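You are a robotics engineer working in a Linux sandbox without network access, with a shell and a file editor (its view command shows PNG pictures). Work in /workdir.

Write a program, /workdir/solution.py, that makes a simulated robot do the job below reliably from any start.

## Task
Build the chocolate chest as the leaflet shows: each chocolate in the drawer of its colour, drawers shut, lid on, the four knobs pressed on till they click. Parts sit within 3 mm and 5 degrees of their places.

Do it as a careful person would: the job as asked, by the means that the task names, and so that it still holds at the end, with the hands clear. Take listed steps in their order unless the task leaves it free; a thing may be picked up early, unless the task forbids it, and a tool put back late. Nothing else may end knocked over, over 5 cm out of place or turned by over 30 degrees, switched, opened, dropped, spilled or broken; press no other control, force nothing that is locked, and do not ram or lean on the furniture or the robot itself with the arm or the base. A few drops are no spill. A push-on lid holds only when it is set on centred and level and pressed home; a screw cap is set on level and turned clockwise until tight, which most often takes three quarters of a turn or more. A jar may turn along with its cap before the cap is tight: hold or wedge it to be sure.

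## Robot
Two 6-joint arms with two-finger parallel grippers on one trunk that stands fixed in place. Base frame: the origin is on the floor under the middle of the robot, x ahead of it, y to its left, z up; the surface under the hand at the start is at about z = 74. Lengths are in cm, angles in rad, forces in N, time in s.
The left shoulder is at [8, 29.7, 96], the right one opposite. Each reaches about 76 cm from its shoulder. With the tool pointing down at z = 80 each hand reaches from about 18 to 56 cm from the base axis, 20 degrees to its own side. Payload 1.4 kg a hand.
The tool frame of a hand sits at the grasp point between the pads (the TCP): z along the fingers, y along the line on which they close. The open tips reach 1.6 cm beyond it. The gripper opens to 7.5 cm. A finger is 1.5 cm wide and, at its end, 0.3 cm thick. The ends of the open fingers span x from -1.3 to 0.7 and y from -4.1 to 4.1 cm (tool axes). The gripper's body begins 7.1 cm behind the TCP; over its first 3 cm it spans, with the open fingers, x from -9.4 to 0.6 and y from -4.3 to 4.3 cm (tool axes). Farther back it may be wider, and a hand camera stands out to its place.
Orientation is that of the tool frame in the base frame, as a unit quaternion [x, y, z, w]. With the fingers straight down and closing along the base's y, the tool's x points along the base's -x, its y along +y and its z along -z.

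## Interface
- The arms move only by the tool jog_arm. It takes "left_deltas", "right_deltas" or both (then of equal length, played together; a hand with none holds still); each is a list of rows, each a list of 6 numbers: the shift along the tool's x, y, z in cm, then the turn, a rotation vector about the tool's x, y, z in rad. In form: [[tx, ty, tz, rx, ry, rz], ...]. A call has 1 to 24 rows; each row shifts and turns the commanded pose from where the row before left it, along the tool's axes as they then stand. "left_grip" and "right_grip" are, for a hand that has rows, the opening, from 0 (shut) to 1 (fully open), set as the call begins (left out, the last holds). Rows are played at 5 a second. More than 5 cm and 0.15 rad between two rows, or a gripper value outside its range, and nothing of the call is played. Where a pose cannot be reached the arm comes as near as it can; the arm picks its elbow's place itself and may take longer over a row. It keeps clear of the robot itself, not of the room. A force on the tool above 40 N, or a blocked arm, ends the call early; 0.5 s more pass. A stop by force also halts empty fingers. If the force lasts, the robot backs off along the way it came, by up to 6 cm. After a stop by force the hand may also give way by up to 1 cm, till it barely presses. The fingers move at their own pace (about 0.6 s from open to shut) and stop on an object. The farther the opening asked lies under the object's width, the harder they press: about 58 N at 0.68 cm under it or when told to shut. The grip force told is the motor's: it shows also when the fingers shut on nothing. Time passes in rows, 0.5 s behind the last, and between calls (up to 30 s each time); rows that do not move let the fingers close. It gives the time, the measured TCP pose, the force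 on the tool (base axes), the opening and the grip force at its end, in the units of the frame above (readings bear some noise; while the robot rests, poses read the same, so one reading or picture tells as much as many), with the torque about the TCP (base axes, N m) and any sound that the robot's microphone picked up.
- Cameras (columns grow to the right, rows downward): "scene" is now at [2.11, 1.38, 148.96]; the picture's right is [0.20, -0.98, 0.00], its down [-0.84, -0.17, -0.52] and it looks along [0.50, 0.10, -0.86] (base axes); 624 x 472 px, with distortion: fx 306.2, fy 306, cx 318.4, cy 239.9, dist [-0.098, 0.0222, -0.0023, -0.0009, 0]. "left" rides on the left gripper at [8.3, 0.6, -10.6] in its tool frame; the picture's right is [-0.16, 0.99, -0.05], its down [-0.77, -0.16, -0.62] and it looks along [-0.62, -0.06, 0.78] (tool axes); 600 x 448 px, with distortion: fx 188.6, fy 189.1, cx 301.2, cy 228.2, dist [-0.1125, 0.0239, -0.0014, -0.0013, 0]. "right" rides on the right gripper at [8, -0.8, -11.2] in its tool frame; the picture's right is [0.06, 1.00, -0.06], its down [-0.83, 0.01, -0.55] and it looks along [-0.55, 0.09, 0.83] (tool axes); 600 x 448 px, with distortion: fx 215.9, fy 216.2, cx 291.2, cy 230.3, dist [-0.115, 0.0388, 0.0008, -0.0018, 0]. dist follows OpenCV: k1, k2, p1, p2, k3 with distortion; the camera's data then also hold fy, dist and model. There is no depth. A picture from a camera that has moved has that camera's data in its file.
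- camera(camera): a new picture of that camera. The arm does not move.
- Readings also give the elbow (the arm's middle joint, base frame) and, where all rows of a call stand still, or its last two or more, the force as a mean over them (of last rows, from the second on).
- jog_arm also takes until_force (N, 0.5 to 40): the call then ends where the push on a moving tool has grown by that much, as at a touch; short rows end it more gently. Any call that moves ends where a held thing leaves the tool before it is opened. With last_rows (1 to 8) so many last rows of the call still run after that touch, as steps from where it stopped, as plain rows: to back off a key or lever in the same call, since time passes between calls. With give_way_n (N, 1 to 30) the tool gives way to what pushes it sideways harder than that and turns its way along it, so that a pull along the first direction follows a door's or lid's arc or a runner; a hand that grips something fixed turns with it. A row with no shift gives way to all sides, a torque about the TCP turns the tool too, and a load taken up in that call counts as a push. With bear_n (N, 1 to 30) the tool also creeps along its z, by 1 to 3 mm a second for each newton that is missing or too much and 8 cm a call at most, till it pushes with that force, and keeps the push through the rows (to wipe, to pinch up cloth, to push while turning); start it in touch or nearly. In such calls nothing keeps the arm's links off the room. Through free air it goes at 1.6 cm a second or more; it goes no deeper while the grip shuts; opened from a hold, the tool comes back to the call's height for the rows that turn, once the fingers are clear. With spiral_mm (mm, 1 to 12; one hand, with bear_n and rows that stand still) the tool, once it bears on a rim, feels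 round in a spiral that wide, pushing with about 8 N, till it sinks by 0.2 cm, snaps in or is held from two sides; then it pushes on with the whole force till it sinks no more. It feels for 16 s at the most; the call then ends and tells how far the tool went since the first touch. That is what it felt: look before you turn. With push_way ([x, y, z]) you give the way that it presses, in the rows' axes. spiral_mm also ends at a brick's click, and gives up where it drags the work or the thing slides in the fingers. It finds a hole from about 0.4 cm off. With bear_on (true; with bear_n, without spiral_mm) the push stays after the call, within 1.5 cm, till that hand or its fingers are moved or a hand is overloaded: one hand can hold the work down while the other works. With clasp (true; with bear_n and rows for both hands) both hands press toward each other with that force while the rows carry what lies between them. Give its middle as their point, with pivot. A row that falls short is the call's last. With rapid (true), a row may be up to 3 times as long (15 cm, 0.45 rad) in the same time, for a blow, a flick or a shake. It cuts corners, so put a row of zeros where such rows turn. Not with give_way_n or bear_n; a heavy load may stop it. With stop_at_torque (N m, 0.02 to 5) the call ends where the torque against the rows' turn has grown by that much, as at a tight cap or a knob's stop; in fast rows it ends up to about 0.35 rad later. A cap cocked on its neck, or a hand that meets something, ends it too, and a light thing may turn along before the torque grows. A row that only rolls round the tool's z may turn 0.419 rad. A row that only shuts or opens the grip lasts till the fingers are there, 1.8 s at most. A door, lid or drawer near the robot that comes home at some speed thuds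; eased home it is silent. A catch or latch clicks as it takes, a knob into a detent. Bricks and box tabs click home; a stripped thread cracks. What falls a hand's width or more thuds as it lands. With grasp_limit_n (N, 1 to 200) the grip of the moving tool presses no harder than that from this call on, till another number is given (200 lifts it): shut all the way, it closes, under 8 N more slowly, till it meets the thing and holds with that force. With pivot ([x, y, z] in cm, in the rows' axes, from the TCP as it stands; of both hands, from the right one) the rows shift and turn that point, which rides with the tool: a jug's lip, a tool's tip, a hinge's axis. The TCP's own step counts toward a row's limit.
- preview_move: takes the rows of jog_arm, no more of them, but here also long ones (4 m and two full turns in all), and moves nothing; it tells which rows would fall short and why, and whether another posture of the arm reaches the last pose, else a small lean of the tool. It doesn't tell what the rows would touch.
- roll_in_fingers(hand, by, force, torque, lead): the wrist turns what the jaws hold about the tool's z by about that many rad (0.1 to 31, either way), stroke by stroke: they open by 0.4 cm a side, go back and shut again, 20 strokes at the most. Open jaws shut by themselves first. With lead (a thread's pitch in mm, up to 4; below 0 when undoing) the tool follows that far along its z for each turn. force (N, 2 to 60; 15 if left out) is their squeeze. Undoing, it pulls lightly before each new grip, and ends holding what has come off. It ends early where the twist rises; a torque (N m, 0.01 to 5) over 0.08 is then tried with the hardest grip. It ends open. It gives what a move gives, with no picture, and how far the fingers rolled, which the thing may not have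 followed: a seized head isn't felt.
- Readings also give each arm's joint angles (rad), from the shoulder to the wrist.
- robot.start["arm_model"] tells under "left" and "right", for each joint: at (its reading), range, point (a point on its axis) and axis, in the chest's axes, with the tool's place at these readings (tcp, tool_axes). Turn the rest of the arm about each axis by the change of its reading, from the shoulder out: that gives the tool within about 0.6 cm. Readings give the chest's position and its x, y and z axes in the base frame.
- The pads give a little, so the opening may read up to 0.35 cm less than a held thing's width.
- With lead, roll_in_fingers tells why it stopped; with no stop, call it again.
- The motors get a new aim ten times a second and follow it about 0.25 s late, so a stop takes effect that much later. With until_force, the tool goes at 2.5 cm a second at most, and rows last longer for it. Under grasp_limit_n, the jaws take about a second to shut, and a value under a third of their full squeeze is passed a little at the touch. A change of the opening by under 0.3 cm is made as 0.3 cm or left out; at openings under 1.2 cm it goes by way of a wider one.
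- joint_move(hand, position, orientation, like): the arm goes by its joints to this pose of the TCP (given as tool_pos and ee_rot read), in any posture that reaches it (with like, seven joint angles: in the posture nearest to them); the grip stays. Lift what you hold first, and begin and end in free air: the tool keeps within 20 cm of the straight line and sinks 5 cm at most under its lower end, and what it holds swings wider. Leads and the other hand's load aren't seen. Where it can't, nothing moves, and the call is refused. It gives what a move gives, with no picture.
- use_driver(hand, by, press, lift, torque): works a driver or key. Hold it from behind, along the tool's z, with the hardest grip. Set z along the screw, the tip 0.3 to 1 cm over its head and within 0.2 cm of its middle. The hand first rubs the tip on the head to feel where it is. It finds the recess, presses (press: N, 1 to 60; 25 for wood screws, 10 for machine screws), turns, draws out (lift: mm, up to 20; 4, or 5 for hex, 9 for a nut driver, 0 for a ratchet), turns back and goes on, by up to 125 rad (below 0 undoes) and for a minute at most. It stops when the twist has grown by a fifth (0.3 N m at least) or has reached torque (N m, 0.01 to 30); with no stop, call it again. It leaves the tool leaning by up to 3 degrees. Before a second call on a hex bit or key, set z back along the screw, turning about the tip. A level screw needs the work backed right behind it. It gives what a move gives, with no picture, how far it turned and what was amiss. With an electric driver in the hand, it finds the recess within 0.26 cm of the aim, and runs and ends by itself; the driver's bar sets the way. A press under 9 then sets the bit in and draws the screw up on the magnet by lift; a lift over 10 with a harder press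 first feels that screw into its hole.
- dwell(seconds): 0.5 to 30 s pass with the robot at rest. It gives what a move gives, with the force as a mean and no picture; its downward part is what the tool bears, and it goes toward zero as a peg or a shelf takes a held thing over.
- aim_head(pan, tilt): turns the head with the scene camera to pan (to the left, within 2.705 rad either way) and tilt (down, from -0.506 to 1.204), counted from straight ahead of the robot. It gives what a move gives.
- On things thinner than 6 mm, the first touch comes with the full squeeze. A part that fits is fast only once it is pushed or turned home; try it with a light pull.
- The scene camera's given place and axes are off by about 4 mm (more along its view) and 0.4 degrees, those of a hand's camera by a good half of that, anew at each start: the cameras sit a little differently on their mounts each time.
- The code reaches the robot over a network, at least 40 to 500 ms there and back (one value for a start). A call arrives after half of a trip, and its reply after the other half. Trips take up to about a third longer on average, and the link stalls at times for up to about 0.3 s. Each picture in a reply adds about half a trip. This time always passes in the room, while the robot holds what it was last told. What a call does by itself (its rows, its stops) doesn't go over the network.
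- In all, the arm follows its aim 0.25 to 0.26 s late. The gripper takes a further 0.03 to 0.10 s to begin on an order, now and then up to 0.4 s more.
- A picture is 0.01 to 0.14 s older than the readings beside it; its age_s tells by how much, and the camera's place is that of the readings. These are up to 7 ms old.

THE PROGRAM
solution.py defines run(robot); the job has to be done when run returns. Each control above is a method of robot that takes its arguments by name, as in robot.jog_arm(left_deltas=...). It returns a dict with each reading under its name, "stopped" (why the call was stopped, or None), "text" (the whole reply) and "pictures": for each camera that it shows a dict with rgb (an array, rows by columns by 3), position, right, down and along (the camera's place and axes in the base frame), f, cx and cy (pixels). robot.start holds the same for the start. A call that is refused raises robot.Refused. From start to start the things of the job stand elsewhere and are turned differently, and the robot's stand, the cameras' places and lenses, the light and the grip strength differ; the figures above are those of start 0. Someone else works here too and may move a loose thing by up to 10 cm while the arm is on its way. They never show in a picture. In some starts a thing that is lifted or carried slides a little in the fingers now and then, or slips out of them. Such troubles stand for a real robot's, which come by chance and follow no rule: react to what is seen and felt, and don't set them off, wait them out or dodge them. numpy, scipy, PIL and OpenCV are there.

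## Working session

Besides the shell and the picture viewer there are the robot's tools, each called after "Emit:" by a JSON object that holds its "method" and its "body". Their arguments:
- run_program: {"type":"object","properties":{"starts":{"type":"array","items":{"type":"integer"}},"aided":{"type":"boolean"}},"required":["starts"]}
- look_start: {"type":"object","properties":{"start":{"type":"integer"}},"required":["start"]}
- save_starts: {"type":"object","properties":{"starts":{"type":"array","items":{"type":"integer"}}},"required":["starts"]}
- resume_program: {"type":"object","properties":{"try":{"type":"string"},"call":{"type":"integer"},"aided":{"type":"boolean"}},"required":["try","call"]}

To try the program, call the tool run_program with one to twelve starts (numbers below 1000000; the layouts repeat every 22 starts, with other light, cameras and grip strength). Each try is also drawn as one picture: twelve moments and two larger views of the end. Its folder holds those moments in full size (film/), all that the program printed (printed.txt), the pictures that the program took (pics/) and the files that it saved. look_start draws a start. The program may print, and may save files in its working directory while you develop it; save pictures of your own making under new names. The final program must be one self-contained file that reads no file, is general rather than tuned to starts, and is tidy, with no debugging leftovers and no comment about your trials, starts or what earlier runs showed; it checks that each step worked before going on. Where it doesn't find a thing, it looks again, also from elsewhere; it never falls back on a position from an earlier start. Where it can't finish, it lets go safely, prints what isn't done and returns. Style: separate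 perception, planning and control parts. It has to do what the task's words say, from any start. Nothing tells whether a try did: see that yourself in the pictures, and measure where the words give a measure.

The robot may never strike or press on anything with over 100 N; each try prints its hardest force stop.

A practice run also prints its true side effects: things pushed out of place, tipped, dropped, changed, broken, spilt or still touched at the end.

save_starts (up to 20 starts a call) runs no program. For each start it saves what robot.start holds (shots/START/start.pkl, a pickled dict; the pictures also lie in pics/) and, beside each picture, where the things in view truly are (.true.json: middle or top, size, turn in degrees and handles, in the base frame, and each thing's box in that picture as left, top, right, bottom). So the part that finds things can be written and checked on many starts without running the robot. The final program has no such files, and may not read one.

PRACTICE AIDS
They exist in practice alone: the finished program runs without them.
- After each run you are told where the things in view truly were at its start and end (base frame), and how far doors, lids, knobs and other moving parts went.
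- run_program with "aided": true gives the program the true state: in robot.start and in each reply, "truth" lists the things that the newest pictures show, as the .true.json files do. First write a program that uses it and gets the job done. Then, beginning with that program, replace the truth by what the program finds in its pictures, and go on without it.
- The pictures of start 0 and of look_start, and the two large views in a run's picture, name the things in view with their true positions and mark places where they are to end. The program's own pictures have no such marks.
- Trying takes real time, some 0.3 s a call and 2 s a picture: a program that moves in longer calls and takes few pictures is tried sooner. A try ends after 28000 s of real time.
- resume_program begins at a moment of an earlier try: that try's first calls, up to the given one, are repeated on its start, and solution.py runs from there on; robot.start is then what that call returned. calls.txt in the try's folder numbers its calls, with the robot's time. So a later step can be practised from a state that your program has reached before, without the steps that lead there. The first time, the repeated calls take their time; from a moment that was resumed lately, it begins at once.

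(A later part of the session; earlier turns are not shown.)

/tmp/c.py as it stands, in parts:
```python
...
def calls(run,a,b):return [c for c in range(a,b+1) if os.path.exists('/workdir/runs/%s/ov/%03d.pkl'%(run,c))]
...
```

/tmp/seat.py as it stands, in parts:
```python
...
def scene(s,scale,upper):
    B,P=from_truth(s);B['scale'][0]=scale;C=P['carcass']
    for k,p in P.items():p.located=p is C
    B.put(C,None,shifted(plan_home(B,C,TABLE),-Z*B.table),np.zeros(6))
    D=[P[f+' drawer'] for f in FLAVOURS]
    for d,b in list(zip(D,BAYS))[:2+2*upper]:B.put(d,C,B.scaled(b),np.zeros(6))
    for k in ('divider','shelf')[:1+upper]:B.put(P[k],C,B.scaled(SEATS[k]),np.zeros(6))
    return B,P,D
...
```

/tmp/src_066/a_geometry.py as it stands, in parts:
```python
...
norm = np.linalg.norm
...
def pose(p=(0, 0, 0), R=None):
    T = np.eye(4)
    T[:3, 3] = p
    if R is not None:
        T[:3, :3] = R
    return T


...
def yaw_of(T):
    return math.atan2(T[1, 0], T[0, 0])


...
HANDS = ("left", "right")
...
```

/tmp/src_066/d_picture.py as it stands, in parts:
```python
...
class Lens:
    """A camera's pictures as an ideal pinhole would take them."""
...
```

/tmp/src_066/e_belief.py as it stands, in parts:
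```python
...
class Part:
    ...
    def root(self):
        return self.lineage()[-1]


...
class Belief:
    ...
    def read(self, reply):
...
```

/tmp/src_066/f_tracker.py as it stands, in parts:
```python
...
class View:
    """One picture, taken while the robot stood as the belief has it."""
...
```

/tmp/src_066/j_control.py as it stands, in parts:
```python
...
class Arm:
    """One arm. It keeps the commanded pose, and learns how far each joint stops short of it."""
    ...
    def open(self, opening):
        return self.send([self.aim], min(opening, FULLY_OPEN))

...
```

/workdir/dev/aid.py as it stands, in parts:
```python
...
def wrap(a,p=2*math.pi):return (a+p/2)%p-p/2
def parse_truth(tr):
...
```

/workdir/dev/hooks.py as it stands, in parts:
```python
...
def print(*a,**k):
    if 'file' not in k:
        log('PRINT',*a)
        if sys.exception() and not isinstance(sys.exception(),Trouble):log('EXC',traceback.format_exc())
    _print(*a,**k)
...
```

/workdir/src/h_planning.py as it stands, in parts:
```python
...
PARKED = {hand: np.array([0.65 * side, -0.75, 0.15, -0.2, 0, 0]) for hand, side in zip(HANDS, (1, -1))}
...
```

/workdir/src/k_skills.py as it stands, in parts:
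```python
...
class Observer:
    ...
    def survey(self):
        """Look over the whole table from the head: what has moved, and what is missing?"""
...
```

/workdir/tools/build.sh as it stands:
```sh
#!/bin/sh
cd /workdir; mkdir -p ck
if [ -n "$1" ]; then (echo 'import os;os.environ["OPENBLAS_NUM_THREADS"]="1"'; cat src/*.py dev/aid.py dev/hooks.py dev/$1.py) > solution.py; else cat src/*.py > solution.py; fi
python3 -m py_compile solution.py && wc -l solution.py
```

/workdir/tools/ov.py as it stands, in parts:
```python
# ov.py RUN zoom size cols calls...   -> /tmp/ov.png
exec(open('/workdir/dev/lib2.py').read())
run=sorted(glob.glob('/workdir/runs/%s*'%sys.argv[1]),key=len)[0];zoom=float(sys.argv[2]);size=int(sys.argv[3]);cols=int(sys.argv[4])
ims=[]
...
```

View /tmp/f417.png

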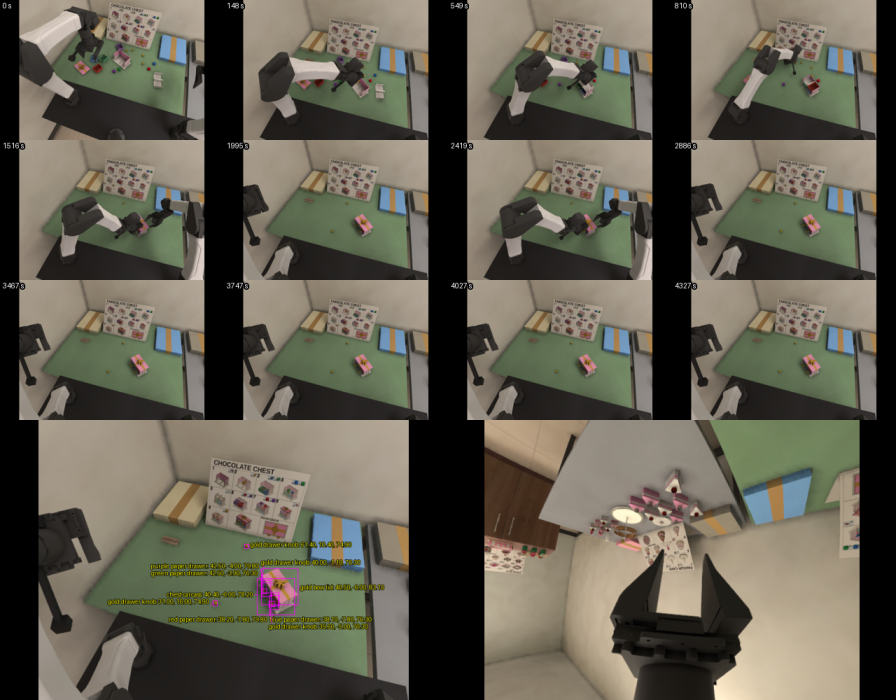

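```bash
cd /workdir; cat tools/ov.py | head -30; cat > tools/pc.py <<'EOF'
# pc.py RUN_startS zoom x0 y0 w h cols t1 t2 ... : raw hand pictures at robot times (or #index)
import sys,glob,cv2,numpy as np
d='/workdir/runs/'+sys.argv[1];z=float(sys.argv[2]);x,y,w,h,cols=map(int,sys.argv[3:8])
fs=sorted(glob.glob(d+'/pics/*.png')+glob.glob(d+'/pics/*.jpg'),key=lambda f:int(f.split('/')[-1].split('_')[0]))
ims=[]
for a in sys.argv[8:]:
    f=min(fs,key=lambda f:abs(int(f.split('/')[-1].split('_')[0])-int(a)));im=cv2.imread(f)
    if 'scene' not in f:im=im[::-1,::-1]
    im=cv2.resize(im[y:y+h,x:x+w],None,fx=z,fy=z,interpolation=cv2.INTER_CUBIC if z>1 else cv2.INTER_AREA)
    cv2.putText(im,f.split('/')[-1][:-4],(2,12),0,0.45,(0,255,255));ims.append(im)
H=max(i.shape[0] for i in ims);W=max(i.shape[1] for i in ims);M=np.zeros((-(-len(ims)//cols)*H,cols*W,3),'u1')
for k,i in enumerate(ims): M[k//cols*H:k//cols*H+i.shape[0],k%cols*W:k%cols*W+i.shape[1]]=i
cv2.imwrite('/tmp/ov.png',M)
EOF
ls runs/068_start417/pics | grep -v json | sort -n | tr '\n' ' ' | sed 's/_left.png//g; s/_right.png/r/g; s/_scene.png/S/g' | cut -c1-2500
```

```text
# ov.py RUN zoom size cols calls...   -> /tmp/ov.png
exec(open('/workdir/dev/lib2.py').read())
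run=sorted(glob.glob('/workdir/runs/%s*'%sys.argv[1]),key=len)[0];zoom=float(sys.argv[2]);size=int(sys.argv[3]);cols=int(sys.argv[4])
ims=[]
js={f:json.load(open(f)) for f in sorted(glob.glob(run+'/pics/*.json'))}
for c in sys.argv[5:]:
    raw=c.endswith('r');c=int(c.rstrip('r'))
    d=pickle.load(open(run+'/ov/%03d.pkl'%c,'rb'));cam,gain,told,mat,gap,items=d[:6]
    cands=[f for f in js if cam in os.path.basename(f) and norm(np.array(js[f]['position'])-told[:3,3])<0.05]
    if len(d)>6:f=min(cands,key=lambda f:abs(int(cv2.imread(f[:-4]+'png').sum(dtype='i8'))-d[6]))
    else:f=min(cands,key=lambda f:abs(int(os.path.basename(f)[:3])-c*1.2))
    shot=dict(js[f]);shot['rgb']=cv2.imread(f[:-4]+'png')[...,::-1];shot.setdefault('f',shot.get('fx'))
    L=Lens(shot);L.gain=gain;img=L.develop(shot['rgb'])
    v=cv2.resize(np.clip(img[...,::-1],0,255).astype('u1'),None,fx=zoom,fy=zoom,interpolation=cv2.INTER_CUBIC)
    placed=[(gripper_shape(round(max(gap,0)*50)/50) if isinstance(k,str) else shape_of(*k),T,s) for k,T,s,*_ in items]
    cen=L.centre;best=1e9
    if placed:
        st=Stage(L,placed,mat)
        for i,(k,T,s,good,fitted,foc) in enumerate(items):
            o=st.outline(i,5/zoom+1)
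            if foc and placed[i][0].radius<best:best=placed[i][0].radius;cen=L.project(apply(T,placed[i][0].middle))
            col=(255,255,0) if good else (0,0,255) if fitted else (0,255,255)
            if not raw:
              for u in o.pixels:
                u=np.round((u+.5)*zoom-.5).astype(int);v[u[1]:u[1]+1+(zoom>2),u[0]:u[0]+1+(zoom>2)]=col
    if size:
        x0,y0=(np.clip(cen-size/2,0,np.array(L.size)-size)*zoom).astype(int);v=v[y0:y0+int(size*zoom),x0:x0+int(size*zoom)]
    v=np.ascontiguousarray(v[::-1,::-1] if cam!='scene' else v);cv2.putText(v,'%d %s'%(c,os.path.basename(f)[:-5]),(3,14),0,0.5,(0,255,255),1);ims.append(v)
grid(ims,cols,'/tmp/ov.png')
000 000r 000S 007S 009S 013 016 021 024 029 036r 040r 043r 048r 052r 056r 060r 067r 070r 080r 089 092 098 104 105 109r 116 119 122 124 126 129 143 147 151 157 162 163 167 169 171 173 177 190 196 200 204 210 211 216 220 222 224 226 229 240 248r 250r 258r 263r 264r 266r 272r 276r 278r 280r 282r 286r 289r 295 298 302 307 308 313 316 318 320 323 328 335r 339r 343r 345r 354r 360 363 370 375 376 379 381 384 386 388 390 393 398 403 410 415 416 421 423 425 427 433 435 437 439 441 444 446 448 450 452 455 457 459 461 464 467 469 471 477 484 487S 490 492 497 500 506 509 512 518 523 524 529 534 536 539 541 543 546 558 563 565 570 575 576 581 583 585 587 589 592 604 611r 613r 620r 626r 627r 631r 633r 635r 637r 639r 641r 643r 646r 648r 650r 653r 659 661 665 670 671 673 678 682 684 686 688 691 697 699 705 710 711 716 718 720 722 725 731 733 739 742 747 752 754 758 763 764 768r 770r 775 780 785 790 792 793r 795r 800 806 808 810 817 824 828 836r 838r 842r 847r 853r 860 862 866 871 872 877r 879r 882 884 891 900r 902r 908r 914r 921r 927 929 934 939 940 943r 945r 950 956 961 966 968 977 979 980r 982r 987 991 993 1003 1005 1006r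 1008r 1013 1018 1023 1027 1029 1038 1040 1041r 1043r 1048 1050 1052 1062 1064 1065r 1067r 1072 1074 1076 1078 1087 1095 1104S 1107 1110 1113S 1116 1118 1123 1128 1129 1132r 1134r 1139 1144 1149 1154 1156 1165 1168 1169r 1171r 1176 1180 1182 1184 1193 1195 1196r 1198r 1203 1208 1213 1218 1220 1221r 1223r 1228 1234 1239 1244 1246 1255 1257 1258r 1260r 1263 1265 1274 1282 1291S 1294 1297 1300S 1303 1305 1310 1315 1316 1319r 1321r 1326 1331 1334 1339 1341 1350 1352 1353r 1355r 1358 1361 1363 1365 1375 1377 1378r 1380r 1385 1390 1395 1398 1400 1401r 1403r 1406 1408 1417 1419 1420r 1422r 1427 1429 1431 1441 1449 1460S 1463 1466 1469S 1472 1474 1478 1483 1484 1487r 1489r 1494 1499 1504 1509 1511 1520 1522 1523r 1525r 1528 1530 1539 1542 1543r 1545r 1550 1553 1555 1564 1566 1567r 1569r 1573 1578 1583 1588 1590 1599 1601 1602r 1604r 1609 1611 1613 1623 1631 1639S 1642 1645 1648S 1652 1654 1658 1663 1664 1667r 1669r 1674 1679 1684 1689 1691 1692r 1694r 1697 1702 1704 1713 1715 1716r 1718r 1723 1727 1729 1739 1741 1742r 1744r 1749 1754 1756 1758 1767 1769 1770r 1772r 1777 1779 1781 1790 1798 1805S 1808 1811 1814S 1817 1819 1825 1830 1831 1834r 1836r 1840 1842 1844 1853 1855 1856r 1858r 1862 1864 1873 1875 1876r 1878r 1881 1883 1892 1894 1895r 1897r 1901 1903 1905 1907 1917 1919 1920r 1922r 1925 1927 1929 1938 1946 1954S 1957 1960 1963S 1966 1968 1974 1979 1980 19
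```

```bash
cd /workdir; python3 tools/pc.py 068_start417 2.2 220 130 180 170 3 792 806 940 961 966 968 977 991 993; sed -n 945,980p runs/068_start417/calls.txt | cut -c1-100 | tr '\n' ';'
```

```text
945 1527.6 s jog_arm;946 1529.5 s jog_arm;947 1531.3 s jog_arm;948 1531.6 s camera;949 1533.8 s jog_arm;950 1535.6 s jog_arm;951 1537.5 s jog_arm;952 1539.3 s jog_arm;953 1539.7 s camera;954 1541.8 s jog_arm;955 1543.6 s jog_arm;956 1545.5 s jog_arm;957 1547.3 s jog_arm;958 1547.6 s camera;959 1549.8 s jog_arm;960 1551.7 s jog_arm;961 1553.5 s jog_arm;962 1553.9 s camera;963 1555.9 s jog_arm;964 1556.2 s camera;965 1558.6 s jog_arm;966 1560.4 s jog_arm;967 1562.2 s jog_arm;968 1564.1 s jog_arm;969 1565.9 s jog_arm;970 1567.9 s jog_arm;971 1573.2 s jog_arm;972 1575.0 s jog_arm;973 1575.3 s camera;974 1577.7 s jog_arm;975 1578.0 s camera;976 1578.7 s camera;977 1580.5 s jog_arm;978 1580.8 s camera;979 1582.6 s jog_arm;980 1584.5 s jog_arm;
```

View /tmp/ov.png

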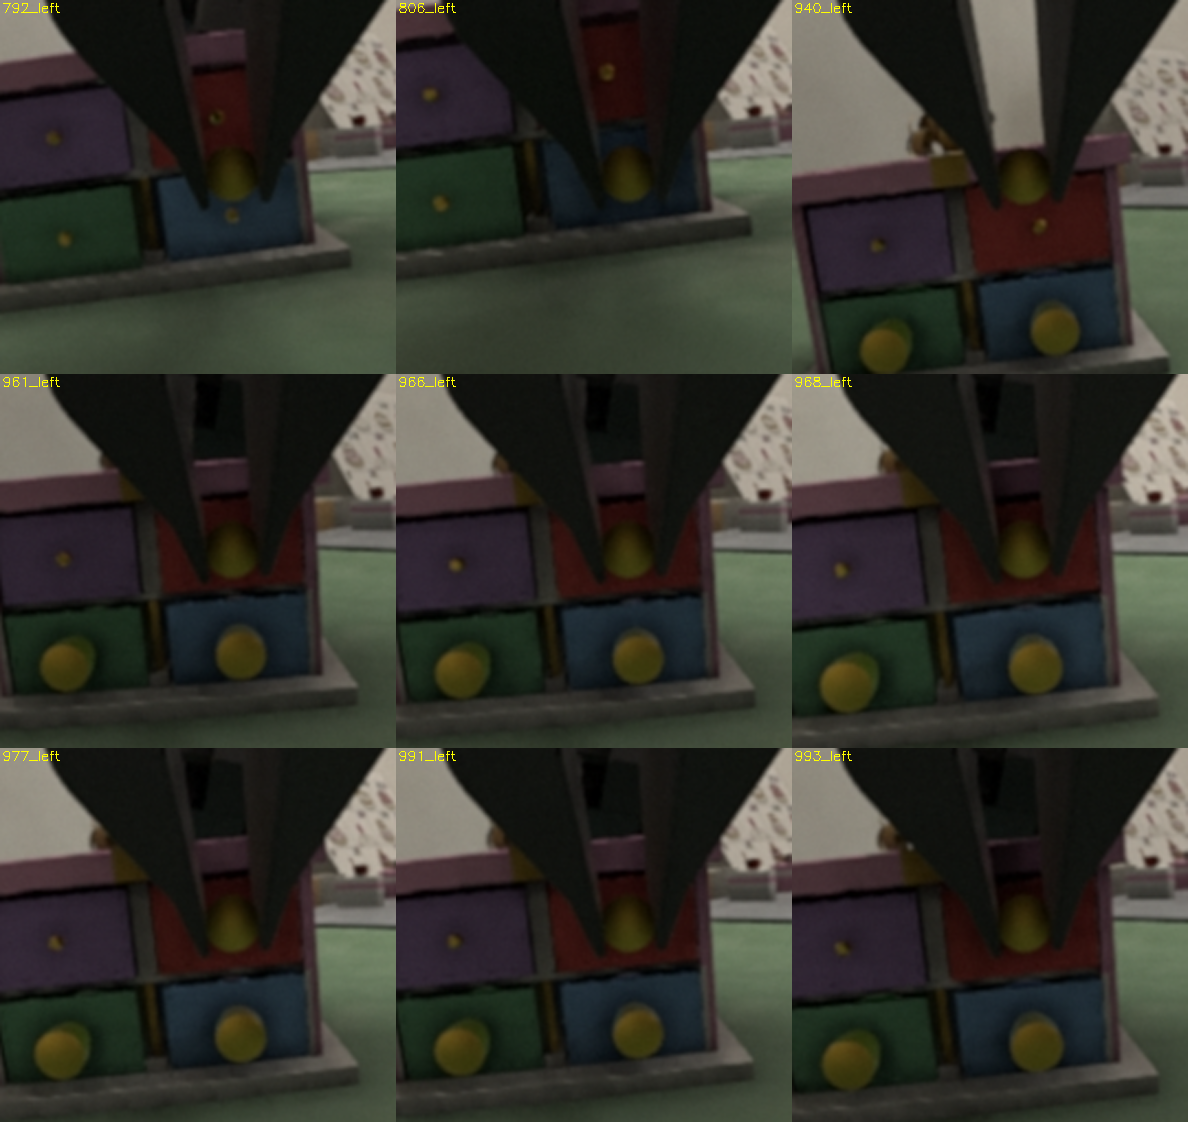

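```bash
cd /workdir; tools/build.sh x3; cat dev/x3.py; sed -n 1,24p dev/hooks.py | cut -c1-260; python3 tools/pc.py 068_start404 1 0 0 1 1 1 5; ls runs/068_start404/pics | grep -v json | sort -n | tr '\n' ' ' | sed 's/_left.png//g; s/_right.png/r/g; s/_scene.png/S/g' | cut -c1-900
```

```text
3319 solution.py
def experiment(job,name):
    if name is None:
        job.persist(job.prepare);log(job.belief.scale,job.belief.table);checkpoint(job,'-1')
    try:
        for n,step in list(enumerate(job.steps))[int(name)+1 if name else 0:]:
            job.persist(job.fit,step);checkpoint(job,str(n))
        job.persist(job.check_front);[true_seat(job,s) for s in job.steps];print('DONE')
    except Trouble as t:print(t)
    job.clear_hands()
TRIES=5

import pickle,os,time,sys,traceback
class Spy:
    def __init__(s,robot):s.r=robot;s.start=robot.start;s.Refused=robot.Refused;s.n=0;s.clock=robot.start.get('clock',0);s.truth=None
    def __getattr__(s,k):
        if k.startswith('__'):raise AttributeError(k)
        def f(**kw):
            s.n+=1
            try:r=getattr(s.r,k)(**kw)
            except s.Refused as e:s.n-=1;log('REFUSED',k,e);raise
            s.clock=r.get('clock',s.clock);s.truth=r.get('truth',s.truth) if k=='camera' else s.truth
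            if k!='camera':s.last=r
            if k=='camera':s.sum=int(np.asarray(r['pictures'][kw['camera']]['rgb']).sum(dtype='i8'))
            if r.get('stopped'):log('STOP',r['stopped'][:150])
            extra=[l for l in r['text'].split('\n') if l and not l.startswith(('clock','left','right','chest','head'))]
            if extra and k!='camera' and not r.get('stopped') and not (len(extra)==1 and 'stops so far' in extra[0]):log('TEXT',' | '.join(extra)[:260])
            return r
        return f
SPY=None
def log(*a):
    with open('log.txt','a') as f:print('[%d %.0fs]'%(SPY.n,SPY.clock),*[round(float(x),2) if isinstance(x,(float,np.floating)) else x for x in a],file=f)
def mm(T):return (untwist(T)*([10]*3+[57.3]*3)).round(1)
_track=track
def track(view,focus=(),**kw):
000 000r 000S 007S 009S 013 016 021 024 028 035r 038r 042r 047r 052r 056r 058r 064r 068r 075r 079r 081r 086r 090r 095r 099r 101r 107r 111r 120r 126 128 135 141 142 146r 154 157 159 161 164 167 180 186 188 195 200 205 212 214 219 224 225 231 233 235 237 239 241 243 247 260 265 267 274 279 284 289 291 295 300 301 307 312 315 324 327S 331 335 339S 342 344 357S 358S 362 365 368 372 375 378 385r 387r 392r 397r 406r 411 413 420 424 429 435 437 444 450 455 460 462 468 473 474 479 483 485 487 489 492 502 507 509 517 520 526 531 533 537 542 543 548 550 554 556 558 562 567 570 572 577 582 583 587 592 600 606 613 615 620 625 630 635 640 645 649 653 655 660 663 669 676 681 685 687 692 696 702 706 710 715 717 722 730 734 738 742 748 758S 761 764 767S 770r 774r 779r 781r 789r 794 796 803 809 810 813 818 822 826 832 834 839 844 849 853 857 862 864 865 869 873 877 881 883 888 890 895 899 903 908 910 915
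```

Emit:
{"method": "run_program", "body": {"starts": [417,404], "aided": true}}

```text
start 417: the program ran to its end; ended at 1450 s after 903 calls; force stops 0; side effects: none; picture: runs/069_start417/film.png
truly, at the start (base frame, cm): chest carcass middle [48.7, 11.6, 78.2], turned -117.0 degrees; gold divider middle [56.2, 46.8, 76.2], turned -4.0 degrees; white shelf insert middle [39.6, -20.1, 75.8], turned 7.0 degrees; gold bow lid middle [33.3, 41.7, 75.5], turned -116.0 degrees; green paper drawer middle [46.1, 27.3, 75.5], turned -108.0 degrees; green foil chocolate middle [40.6, 11.3, 75.1], turned 118.0 degrees; blue paper drawer middle [43.8, 34.8, 75.5], turned -79.0 degrees; blue foil chocolate middle [54.4, -15.7, 75.1], turned 165.0 degrees; purple paper drawer middle [62.6, 17.3, 75.5], turned -56.0 degrees; purple foil chocolate middle [37.5, 14.8, 75.1], turned 1.0 degrees; red paper drawer middle [35.6, 28.5, 75.5], turned -121.0 degrees; red foil chocolate middle [48.0, -12.1, 75.1], turned 115.0 degrees; gold drawer knob middle [61.4, 10.4, 74.9], turned -105.0 degrees; gold drawer knob middle [60.1, -4.8, 74.9], turned 3.0 degrees; gold drawer knob middle [63.5, 5.3, 74.9], turned -6.0 degrees; gold drawer knob middle [51.5, -6.5, 74.9], turned 81.0 degrees
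truly, at the end (base frame, cm): chest carcass middle [39.4, -4.6, 78.2], turned -138.0 degrees; gold divider middle [39.6, -4.8, 76.4], turned -138.0 degrees; white shelf insert middle [39.6, -4.8, 79.8], turned 42.0 degrees; gold bow lid middle [39.5, -4.8, 83.1], turned -138.0 degrees; green paper drawer middle [41.5, -2.5, 76.3], turned -138.0 degrees; green foil chocolate middle [41.6, -2.7, 76.1], turned 7.0 degrees; blue paper drawer middle [37.2, -6.4, 76.3], turned -138.0 degrees; blue foil chocolate middle [37.6, -6.6, 76.1], turned 140.0 degrees; purple paper drawer middle [41.4, -2.6, 79.8], turned -138.0 degrees; red paper drawer middle [37.2, -6.4, 79.8], turned -138.0 degrees; gold drawer knob middle [34.7, -3.6, 76.3], turned 42.0 degrees; gold drawer knob middle [34.6, -3.7, 79.8], turned -138.0 degrees; gold drawer knob middle [38.9, 0.2, 76.3], turned -138.0 degrees; gold drawer knob middle [38.9, 0.2, 79.8], turned 45.0 degrees
Setback: the blue chocolate does not go in.
DONE
cpu 87 calls 903

start 404: the program ran to its end; ended at 1482 s after 1054 calls; force stops 0; side effects: none; picture: runs/069_start404/film.png
truly, at the start (base frame, cm): chest carcass middle [51.1, -15.2, 78.8], turned -117.0 degrees; gold divider middle [55.1, 36.9, 76.8], turned -2.0 degrees; white shelf insert middle [27.1, 27.9, 76.4], turned -121.0 degrees; gold bow lid middle [40.0, -32.9, 76.1], turned -95.0 degrees; green paper drawer middle [46.3, 18.7, 76.1], turned 97.0 degrees; green foil chocolate middle [33.3, 4.8, 75.7], turned 107.0 degrees; red paper drawer middle [56.0, 25.2, 76.1], turned 71.0 degrees; red foil chocolate middle [60.2, 17.0, 75.7], turned 125.0 degrees; blue paper drawer middle [45.1, 28.3, 76.1], turned -95.0 degrees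; blue foil chocolate middle [41.3, -0.2, 75.7], turned 28.0 degrees; purple paper drawer middle [47.6, 9.9, 76.1], turned -96.0 degrees; purple foil chocolate middle [56.2, -1.1, 75.7], turned 138.0 degrees; gold drawer knob middle [48.6, 1.1, 75.5], turned -130.0 degrees; gold drawer knob middle [37.6, -2.8, 75.5], turned -11.0 degrees; gold drawer knob middle [59.6, 10.2, 75.5], turned 17.0 degrees; gold drawer knob middle [51.2, -38.0, 75.5], turned -136.0 degrees
truly, at the end (base frame, cm): chest carcass middle [38.9, -4.4, 78.8], turned -135.0 degrees; gold divider middle [39.0, -4.6, 77.0], turned -134.0 degrees; white shelf insert middle [39.1, -4.6, 80.4], turned -134.0 degrees; gold bow lid middle [39.0, -4.5, 83.7], turned -135.0 degrees; green paper drawer middle [40.9, -2.2, 76.9], turned -134.0 degrees; green foil chocolate middle [41.1, -2.4, 76.7], turned 2.0 degrees; red paper drawer middle [36.7, -6.4, 76.9], turned -135.0 degrees; red foil chocolate middle [36.8, -6.6, 76.7], turned -170.0 degrees; blue paper drawer middle [40.8, -2.3, 80.4], turned -135.0 degrees; purple paper drawer middle [36.7, -6.4, 80.4], turned -134.0 degrees; gold drawer knob middle [38.1, 0.4, 80.4], turned 45.0 degrees; gold drawer knob middle [34.0, -3.8, 80.4], turned -134.0 degrees; gold drawer knob middle [38.1, 0.5, 76.9], turned 46.0 degrees; gold drawer knob middle [34.0, -3.7, 76.9], turned -135.0 degrees
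Setback: the carcass is not where it was.
DONE
cpu 106 calls 1054
```

```bash
cd /workdir; python3 tools/pc.py 068_start404 0.62 100 60 400 340 5 279 291 301 312 324 411 424 437 450 460 462 468 474 487 509 517 526 531 533 537
```

```text
(no output)
```

View /tmp/ov.png

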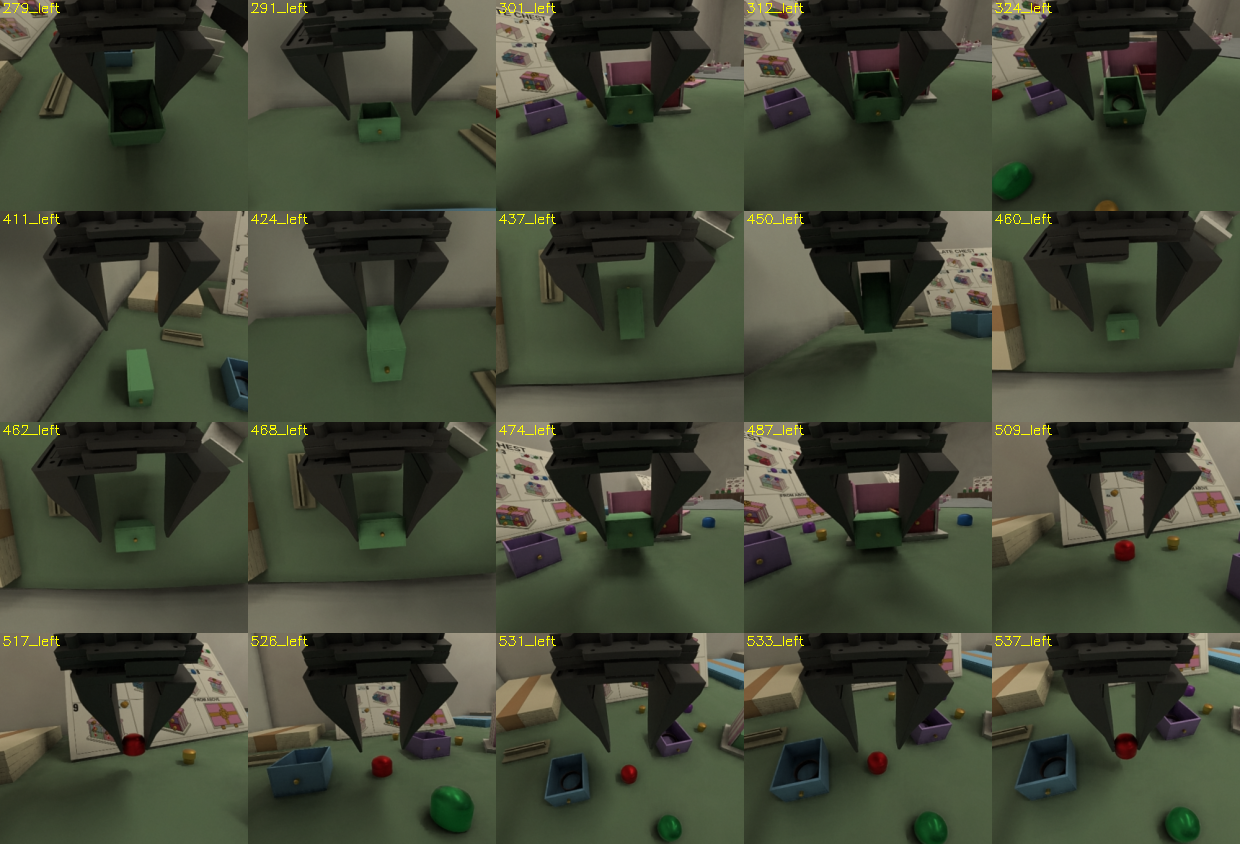

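```bash
cd /workdir; python3 tools/pc.py 068_start404 0.8 130 80 340 300 4 307 312 315 324 331 335 342 344 362 372 375 378; sed -n '/^def sign_of_foot/,/^def find_in_drawers/p' src/g_search.py | sed -n '14,200p'
```

```text
    return (2 * sign - 1) * ramp(unit(T[:3, 3]) @ T[:3, 2], 0.3, 0.6)


Guess = namedtuple("Guess", "score merit pose askew")
FOOT_WEIGHT = {"knob": 0.3, "chocolate": 0.12}


def weigh(view, part, shape, others, T, overlap, askew):
    """Fit a shape from the pose T on. Unless askew, it keeps its height and its side up."""
    belief, back = view.belief, inv(view.camera()[0])
    doubt = [0.9, 0.9, 0.9, 0.18, 0.18, 0.18] if askew else [0.6, 0.6, 0.3, 0.01, 0.01, 0.12]
    loose = np.vstack([adjoint(back @ pose(apply(T, shape.middle))) * doubt, np.zeros(6)])
    spread = loose @ loose.T + np.diag([0] * 6 + [belief.cov[0, 0]])
    fit = Fit(view, (shape, back @ T, belief.scale), others, spread)
    found = inv(back) @ fit.placed()[1]
    if not askew:
        pixel = view.lens.project(apply(back, found[:3, 3]))
        found = pose(on_level(view, pixel, T[2, 3] - belief.table),
                     rot_z(yaw_of(found @ inv(T))) @ T[:3, :3])
    hint = FOOT_WEIGHT[part.kind] * sign_of_foot(view, part, fit.placed()[1]) if part.is_round else 0
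    return Guess(fit.merit + overlap / 2 + hint, fit.merit, found, askew)


def guesses(view, part, table, turns, spot=None):
    """Poses in which a view may show a part that lies in one of some ways, or (None) askew.

    With a spot, only the patches nearest to it are tried.
    """
    belief, scale, shape = view.belief, view.belief.scale, joined(view.belief.pieces(part))
    others = [body for thing, body in view.bodies().items() if thing not in belief.family(part)]
    groups = ([headings(part, R) for R in turns] if turns
              else Rotation.random(1200, random_state=0).as_matrix().reshape(4, -1, 3, 3))
    pixels, matches = list(sightings(view, part, shape, others, table)), []
    each, in_all = (24, 40) if part.is_round else (6, 8 * len(turns)) if turns else (15, 60)
    if spot is not None:
        expected = view.lens.project(apply(inv(view.camera()[0]), spot))
        pixels = sorted(pixels, key=lambda pixel: norm(pixel - expected))[:1 if part.located else 3]
    for pixel, group in itertools.product(pixels, groups):
        rise = np.mean([apply(resting(shape, R, scale), shape.middle * scale)[2] for R in group[:20]])
        levels = levels_under(view, pixel, others) if turns else (0.5, 3.5, 7)
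        for level in levels if part.tumbled else [0]:
            middle = on_level(view, pixel, level + rise)
            poses = [pose(middle - R @ shape.middle * scale, R) for R in group]
            found = match_shapes(view, shape, part.colour, others, poses, middle)
            matches += sorted(found, key=lambda match: -match[0])[:each]
    matches = sorted(matches, key=lambda match: -match[0])[:in_all]
    if part.located and matches and not turns:
        matches.append((matches[0][0], belief.pose(part)))
    weighed = [weigh(view, part, shape, others, T, overlap, not turns)
               for overlap, T in matches if overlap > 0.45]
    return [guess for guess in weighed if guess.merit
            and (spot is None or norm(guess.pose[:3, 3] - spot) < (12 if part.located else 30))]


def half_turns(belief, plate, T):
    """The four poses in which a plate takes up the same room as at T."""
    middle = pose(plate.shape.middle * belief.scale)
    return [T @ middle @ pose(R=R) @ inv(middle)
            for R in (UPRIGHT, rot_x(math.pi), rot_y(math.pi), rot_z(math.pi))]


def adopt(view, part, guess):
    T, askew = guess.pose, guess.askew
    if part.kind == "divider":
        T = max(half_turns(view.belief, part, T), key=lambda U: U[2, 2])
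        askew = askew or T[2, 2] > 0.5
    sigma = ANY_WAY * 0.6 if askew else ON_TABLE * 0.8
    view.belief.put(part, None, shifted(T, -Z * view.belief.table), sigma)
    part.facing = 0.0
    track_part(view, part, 0.0)


def find(view, part, table):
    """Search a view for a part that stands upright."""
    found = guesses(view, part, table, [UPRIGHT])
    if found:
        adopt(view, part, max(found, key=lambda guess: guess.score))


def is_alike(part, T, U):
    """Whether two poses of a part are about the same, as far as its outline tells."""
    _, along, up = np.sum(T[:3, :3] * U[:3, :3], axis=0)
    return (norm(apply(T, part.shape.middle) - apply(U, part.shape.middle)) < 1.2
            and (abs(up) if part.kind == "divider" else up) > 0.92
            and (part.is_round or abs(along) > 0.95))


def gap_to_others(belief, part, T, shrink=0.0):
    """The distance, up to 1 cm, from a part at T that is made smaller by `shrink` to the others."""
    scale = belief.scale * (1 - shrink / part.shape.radius)
    body = part.shape, T @ pose(part.shape.middle * (belief.scale - scale)), scale
    return min(gap_between(body, (p.shape, belief.pose(p), belief.scale), 1.0)
               for p in belief.located() if p.root() is not part)


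def make_out(view, part, table, spot=None):
    """Search a close view for a part that may lie in any way, near a spot or its known place.

    Plain ways get the preference, and so do those that the last views have shown, too.
    """
    def rank(guess):
        earlier = [max([1.3] + [old.score for old in olds if is_alike(part, old.pose, guess.pose)])
                   for olds in part.glimpses]
        plain = (0.1 if part.tumbled else 0.3) * (tilt_of(guess.pose) < 0.1) - 0.2 * guess.askew
        overlaps = gap_to_others(belief, part, guess.pose, 0.8) < -0.05
        far = max(0, norm(apply(guess.pose, part.shape.middle) - spot) - 5)
        return np.mean([guess.score, *earlier]) + plain - 0.4 * overlaps - 0.04 * far

    belief = view.belief
    if spot is None:
        spot = apply(belief.pose(part), part.shape.middle)
    found = guesses(view, part, table, [UPRIGHT, *TIPPED[part.kind]], spot)
    if part.tumbled and not part.is_round and all(guess.merit < 1.6 for guess in found):
        found += [guess for guess in guesses(view, part, table, None, spot)
                  if guess.merit > 1.3 and gap_to_others(belief, part, guess.pose) < 0.8]
        if part.located and view.confirms(part):
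            found.append(Guess(view.fits[part].merit + 0.4, 0, belief.pose(part), True))
    if found:
        best, part.glimpses = max(found, key=rank), [found, *part.glimpses[:4]]
        if not (part.located and view.confirms(part) and is_alike(part, belief.pose(part), best.pose)):
            adopt(view, part, best)
    return part.located and view.confirms(part)


def spot_in_drawer(view, part, drawer):
    """Where in an open drawer a patch like a small part stands out; None if nowhere."""
    placed, lens = view.bodies(), view.lens
    placed.pop(part, None)
    spots = np.mgrid[-2.2:2.3:0.2, -2.8:2.9:0.2, 1.7:2].reshape(3, -1).T
    points = apply(placed[drawer][1], spots * view.belief.scale)
    depth = view.stage(list(placed.values())).cast(lens.project(points))[0]
    seen = lens.sees(points) & (depth > points[:, 2])
    hsv = lookup(view.hsv, lens.project(points[seen]))
    vivid, choices = likeness(hsv, part.colour) * vividness(hsv), [(0.14, None)]
    for spot in spots[::3]:
        apart = norm(spots[seen] - spot, axis=1) / part.shape.high[0]
        patch, rest = vivid[apart < 0.7], vivid[apart > 1.25]
        if len(patch) > 25 * part.shape.high[0] ** 2 and len(rest) > 120:
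            choices.append((patch.mean() - np.percentile(rest, 80), spot))
    return max(choices, key=lambda choice: choice[0])[1]


def find_in_drawers(view, part):
```

View /tmp/ov.png

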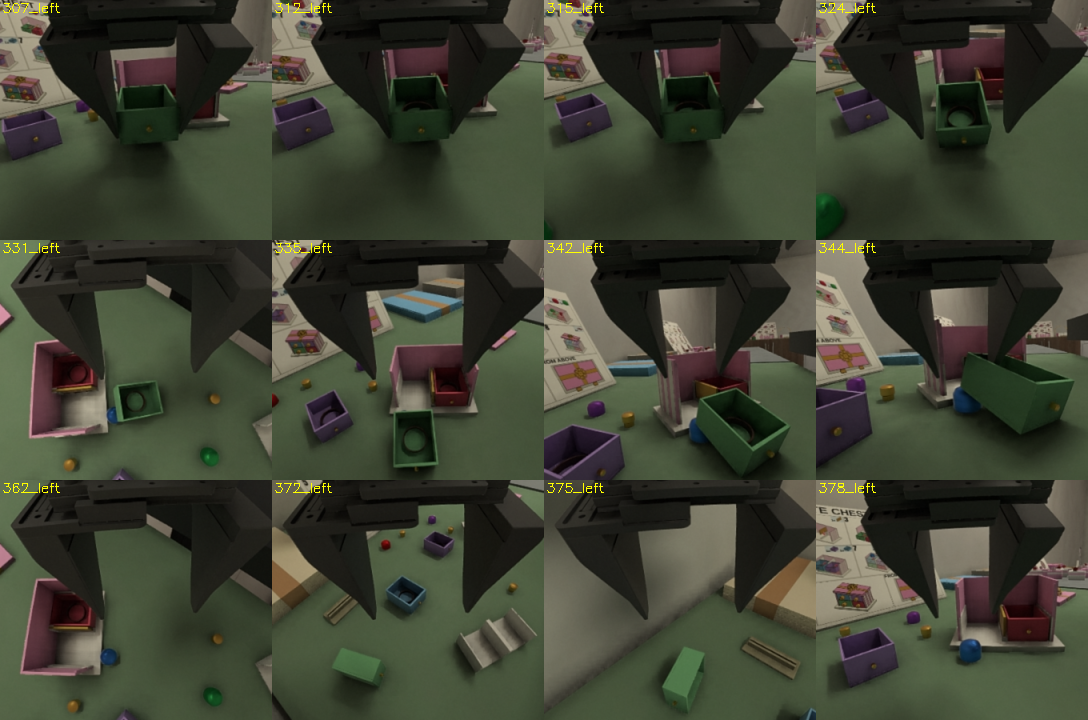

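```bash
cd /workdir; python3 tools/pc.py 068_start404 0.62 60 40 500 380 4 9 64 79 101 111 120 142 186
```

```text
(no output)
```

View /tmp/ov.png

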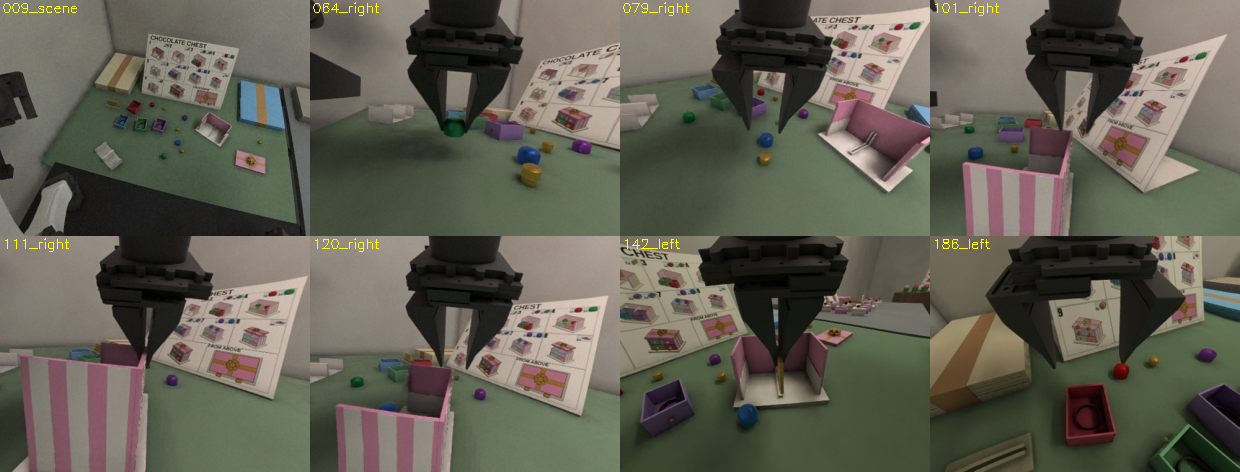

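```bash
cd /workdir; cat > /tmp/sv2.py <<'EOF'
exec(open('/workdir/dev/lib2.py').read())
class Fake:
    class Refused(Exception):pass
    def __init__(s,st):s.start=st
Arm.restate=lambda s:None
def load(f):
    shot=json.load(open(f[:-3]+'json'));shot['rgb']=cv2.imread(f)[...,::-1];shot.setdefault('f',shot.get('fx'));return shot
def runs():
    R={}
    for d in sorted(glob.glob('/workdir/runs/*_start*')):
        fs=[f for f in sorted(glob.glob(d+'/pics/0[01]*_scene.png')) if not f.endswith('000_scene.png')]
        if len(fs)>=2 and 'aim_head' in ''.join(open(d+'/calls.txt').readlines()[:7]) and fs[0].endswith('007_scene.png'):R[int(d.split('start')[1].split('_')[0])]=fs
    return R
RUNS=runs()
def truth(n):
    d=[x for x in sorted(os.listdir('/workdir/shots'),key=lambda x:int(x)!=n) if int(x)%22==n%22]
    out=[]
    for x in d:
        j=json.load(open(glob.glob('/workdir/shots/%s/pics/*scene.true.json'%x)[0]))
        for k,U,t in parse_truth(j if isinstance(j,list) else j['things']):
            if not any(k==k2 and norm(U[:2,3]-U2[:2,3])<1 for k2,U2,_ in out):out.append((k,U,t))
    return out
def setup(n):
    start=pickle.load(open('/workdir/shots/%d/start.pkl'%(n%22),'rb'))
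    O=Observer(Fake(start));B=O.belief;O.park=lambda *a:None
    for h in HANDS:B.arms[h].q=PARKED[h].copy()
    L=Lens(load(RUNS[n][0]));shot=load(RUNS[n][-1]);O.view=lambda c:View(B,'scene',L,shot)
    return O,B
def one(n):
    O,B=setup(n);v=O.survey();tr=truth(n);out=[]
    for p in B.parts:
        if p.kind=='stand':continue
        if not p.root().located:out.append('miss '+p.name);continue
        T=B.pose(p);c=[(norm(T[:2,3]-U[:2,3]),i) for i,(k,U,_) in enumerate(tr) if k==p.name]
        if not c or min(c)[0]>2.5:out.append('%s %s %s'%('FALSE' if len(c)==1+3*(p.kind=='knob') else 'false?',p.name,T[:2,3].round()));continue
        i=min(c)[1];e=wrap(yaw_of(T)-yaw_of(tr[i][1]),2*np.pi if p.kind=='carcass' else np.pi)
        if not p.is_round and abs(e)>0.15:out.append('YAW %s %.2f'%(p.name,e))
    out=[o for o in out if not o.startswith('false?')]
    if out:print(n,n%22,out,flush=True)
if __name__=='__main__':
    from multiprocessing import Pool
    print(len(RUNS))
    with Pool(2) as p:p.map(one,[int(a) for a in sys.argv[1:]] or sorted(RUNS),1)
EOF
time python3 /tmp/sv2.py; sed -n '/^def vividness/,/^def sightings/p' src/g_search.py; sed -n '/^def to_hsv/,/^class Stage/p' src/d_picture.py
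```

```text
39
12 12 ['miss green chocolate']
14 14 ['miss blue chocolate']
23 1 ['miss red chocolate', 'miss knob']
24 2 ['miss green chocolate', 'miss knob']
45 1 ['miss red chocolate', 'miss purple chocolate']
46 2 ['miss knob']
48 4 ['FALSE carcass [ 67. -10.]', 'FALSE lid [ 47. -13.]', 'miss shelf', 'FALSE red drawer [58. 17.]', 'FALSE green drawer [60.  4.]', 'FALSE blue drawer [55. -4.]', 'FALSE purple drawer [71.  1.]', 'FALSE divider [75. 21.]', 'FALSE red chocolate [ 68. -32.]', 'FALSE green chocolate [ 65. -41.]', 'FALSE blue chocolate [ 46. -43.]', 'FALSE purple chocolate [ 73. -22.]', 'FALSE knob [45.  1.]', 'FALSE knob [ 48. -37.]', 'FALSE knob [ 54. -38.]', 'FALSE knob [ 55. -22.]']
58 14 ['miss knob', 'miss knob']
65 21 ['miss knob', 'miss knob', 'miss knob', 'miss knob']
1003 13 ['miss blue chocolate']
1014 2 ['miss knob']
def to_hsv(rgb):
    return cv2.cvtColor(np.asarray(rgb, np.float32), cv2.COLOR_RGB2HSV)


def likeness(hsv, colour):
    """How well pixels fit a colour (an index, or an array of them), from 0 to 1."""
    hue, width, s0, s1, s2, s3 = np.moveaxis(PALETTE_ROWS[colour], -1, 0)
    h, s, v = np.moveaxis(hsv, -1, 0)
    off = 180 - abs(abs(h - hue) - 180)
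    s = s * (1 + (colour == COLOUR["white"]) * 0.55 * ramp(abs(h - 133), 80, 20))
    fit = ramp(off, width + 12, width) * ramp(s, s0, s1) * ramp(s, s3, s2)
    dark = colour == COLOUR["black"]
    floor = np.where(colour == COLOUR["white"], np.float32(35), np.float32(8))
    return (fit * np.where(dark, ramp(v, 110, 75), ramp(v, floor, floor * 1.6))).astype("f4")


def vividness(hsv):
    """Saturation that fades in the dark. Foil has more of it than paper of the same hue."""
    return hsv[..., 1] * hsv[..., 2] / (hsv[..., 2] + 12)


class Stage:
real	0m58.769s
user	1m53.874s
sys	0m0.691s
```

```bash
cd /workdir; sed -n '/^def blobs/,/^def sightings/p' src/g_search.py; python3 - <<'EOF'
s=open('/tmp/sv2.py').read()
s=s.replace("R[int(d.split('start')[1].split('_')[0])]=fs","R[d.split('/')[-1]]=fs")
s=s.replace("def truth(n):\n","def num(n):return int(n.split('start')[1].split('_')[0])\ndef truth(n):\n    n=num(n)\n").replace("%(n%22),'rb'","%(num(n)%22),'rb'").replace("print(n,n%22,","print(n,num(n)%22,").replace("[int(a) for a in sys.argv[1:]]","sys.argv[1:]")
s=s.replace("and fs[0].endswith('007_scene.png')","and fs[0].endswith('007_scene.png') and fs[-1].endswith('009_scene.png')")
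open('/tmp/sv2.py','w').write(s)
EOF
time python3 /tmp/sv2.py
```

```text
def blobs(view, colour, placed, join=0):
    """Middles and areas of the patches of a colour that no known body accounts for."""
    known = np.zeros(view.image.shape[:2], "u1")
    for shape, T, scale in placed:
        for piece in shape.solids:
            if piece.colour == colour or piece.colour >= COLOUR["wood"]:
                corners = apply(T, piece.corners * scale)
                if (corners[:, 2] > NEAR).sum() > 2:
                    pixels = view.lens.project(corners[corners[:, 2] > NEAR])
                    cv2.fillConvexPoly(known, cv2.convexHull(pixels.round().astype("i4")), 1)
    mask = (view.colour_map(colour) > 0.5) & view.lens.valid
    mask = (mask & (cv2.dilate(known, np.ones((3, 3), "u1")) == 0)).astype("u1")
    mask = cv2.morphologyEx(mask, cv2.MORPH_CLOSE if join > 0 else cv2.MORPH_OPEN,
                            np.ones((abs(join) + 1,) * 2, "u1"))
    _, _, stats, middles = cv2.connectedComponentsWithStats(mask)
    return middles[1:], stats[1:, cv2.CC_STAT_AREA]


def match_shapes(view, shape, colour, others, poses, middle):
    """Slide the shape at each pose over the picture; gives overlaps and poses."""
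    lens, back, scale = view.lens, inv(view.camera()[0]), view.belief.scale
    centre, depth = lens.project(apply(back, middle)), apply(back, middle)[2]
    corners = np.vstack([apply(back @ T, shape.boxes.reshape(-1, 3) * scale) for T in poses])
    if corners[:, 2].min() < NEAR:
        return []
    step = max(abs(lens.project(corners) - centre).max() / 13, 0.4)
    level = int(np.clip(math.log2(step) + 0.3, 0, 4))
    window, patch = (centre + np.mgrid[-n:n + 1, -n:n + 1].T * step for n in (27, 17))
    near = [b for b in others if may_hide((shape, back @ poses[0], 2 * scale), b)]
    stage = view.stage(near or others[:1])
    distance, shown = (a.reshape(55, 55) for a in stage.cast(window.reshape(-1, 2))[:2])
    open_view = ((distance > depth) & lookup(lens.valid, window)).astype("f4")
    bare = open_view * (shown < 0)
    mat = bare * sample(view.colour_map(COLOUR["table"], level), window / 2 ** level)
    charts, found = {}, []

    def overlap(chart, mask):
        return cv2.matchTemplate(chart, mask.astype("f4"), cv2.TM_CCORR)

    for T in poses:
        model = view.stage([(shape, back @ T, scale)])
        colours = model.colours[model.cast(patch.reshape(-1, 2))[1]].reshape(35, 35)
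        weights = np.where(colours == COLOUR["table"], 0, TELLING[colours])
        hits = 0
        for c in {colour, *np.unique(colours[weights > 0])}:
            if c not in charts:
                charts[c] = (sample(view.colour_map(c, level), window / 2 ** level) * open_view
                             * (stage.colours[shown] != c))
            hits = hits + overlap(charts[c], weights * (colours == c))
        body = (colours != COLOUR["table"]).astype("u1")
        rim = (cv2.dilate(body, np.ones((9, 9), "u1")) - body) * TELLING[colour]
        score = hits / (overlap(0.3 + 0.7 * open_view, weights) + overlap(charts[colour], rim) + 1)
        score *= overlap(mat, rim) >= 0.25 * overlap(bare, rim) - 4
        _, best, _, place = cv2.minMaxLoc(score)
        spot = on_level(view, centre + (np.array(place) - 10) * step, middle[2] - view.belief.table)
        found.append((best, shifted(T, spot - middle)))
    return found


def sightings(view, part, shape, others, table):
64
040_start12 12 ['miss green chocolate']
041_start14 14 ['miss blue chocolate']
044_start23 1 ['miss red chocolate', 'miss blue chocolate']
044_start24 2 ['miss green chocolate', 'miss knob']
045_start23 1 ['miss red chocolate', 'miss knob']
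046_start45 1 ['miss red chocolate']
046_start46 2 ['miss knob']
046_start47 3 ['miss blue chocolate']
046_start48 4 ['FALSE carcass [ 67. -10.]', 'FALSE lid [ 47. -13.]', 'miss shelf', 'FALSE red drawer [58. 17.]', 'FALSE green drawer [60.  4.]', 'FALSE blue drawer [55. -4.]', 'FALSE purple drawer [71.  1.]', 'FALSE divider [75. 21.]', 'FALSE red chocolate [ 68. -32.]', 'FALSE green chocolate [ 65. -41.]', 'FALSE blue chocolate [ 46. -43.]', 'FALSE purple chocolate [ 73. -22.]', 'FALSE knob [45.  1.]', 'FALSE knob [ 48. -37.]', 'FALSE knob [ 54. -38.]', 'FALSE knob [ 55. -22.]']
051_start47 3 ['miss blue chocolate']
051_start45 1 ['miss red chocolate']
052_start45 1 ['miss red chocolate', 'miss purple chocolate']
055_start58 14 ['miss knob', 'miss knob']
056_start65 21 ['miss knob', 'miss knob', 'miss knob', 'miss knob']
058_start1003 13 ['FALSE divider [45. 62.]']
065_start1003 13 ['miss blue chocolate']
066_start1014 2 ['miss knob']
067_start1014 2 ['miss knob']
068_start404 8 ['miss blue chocolate']
real	1m42.914s
user	3m16.598s
sys	0m0.890s
```

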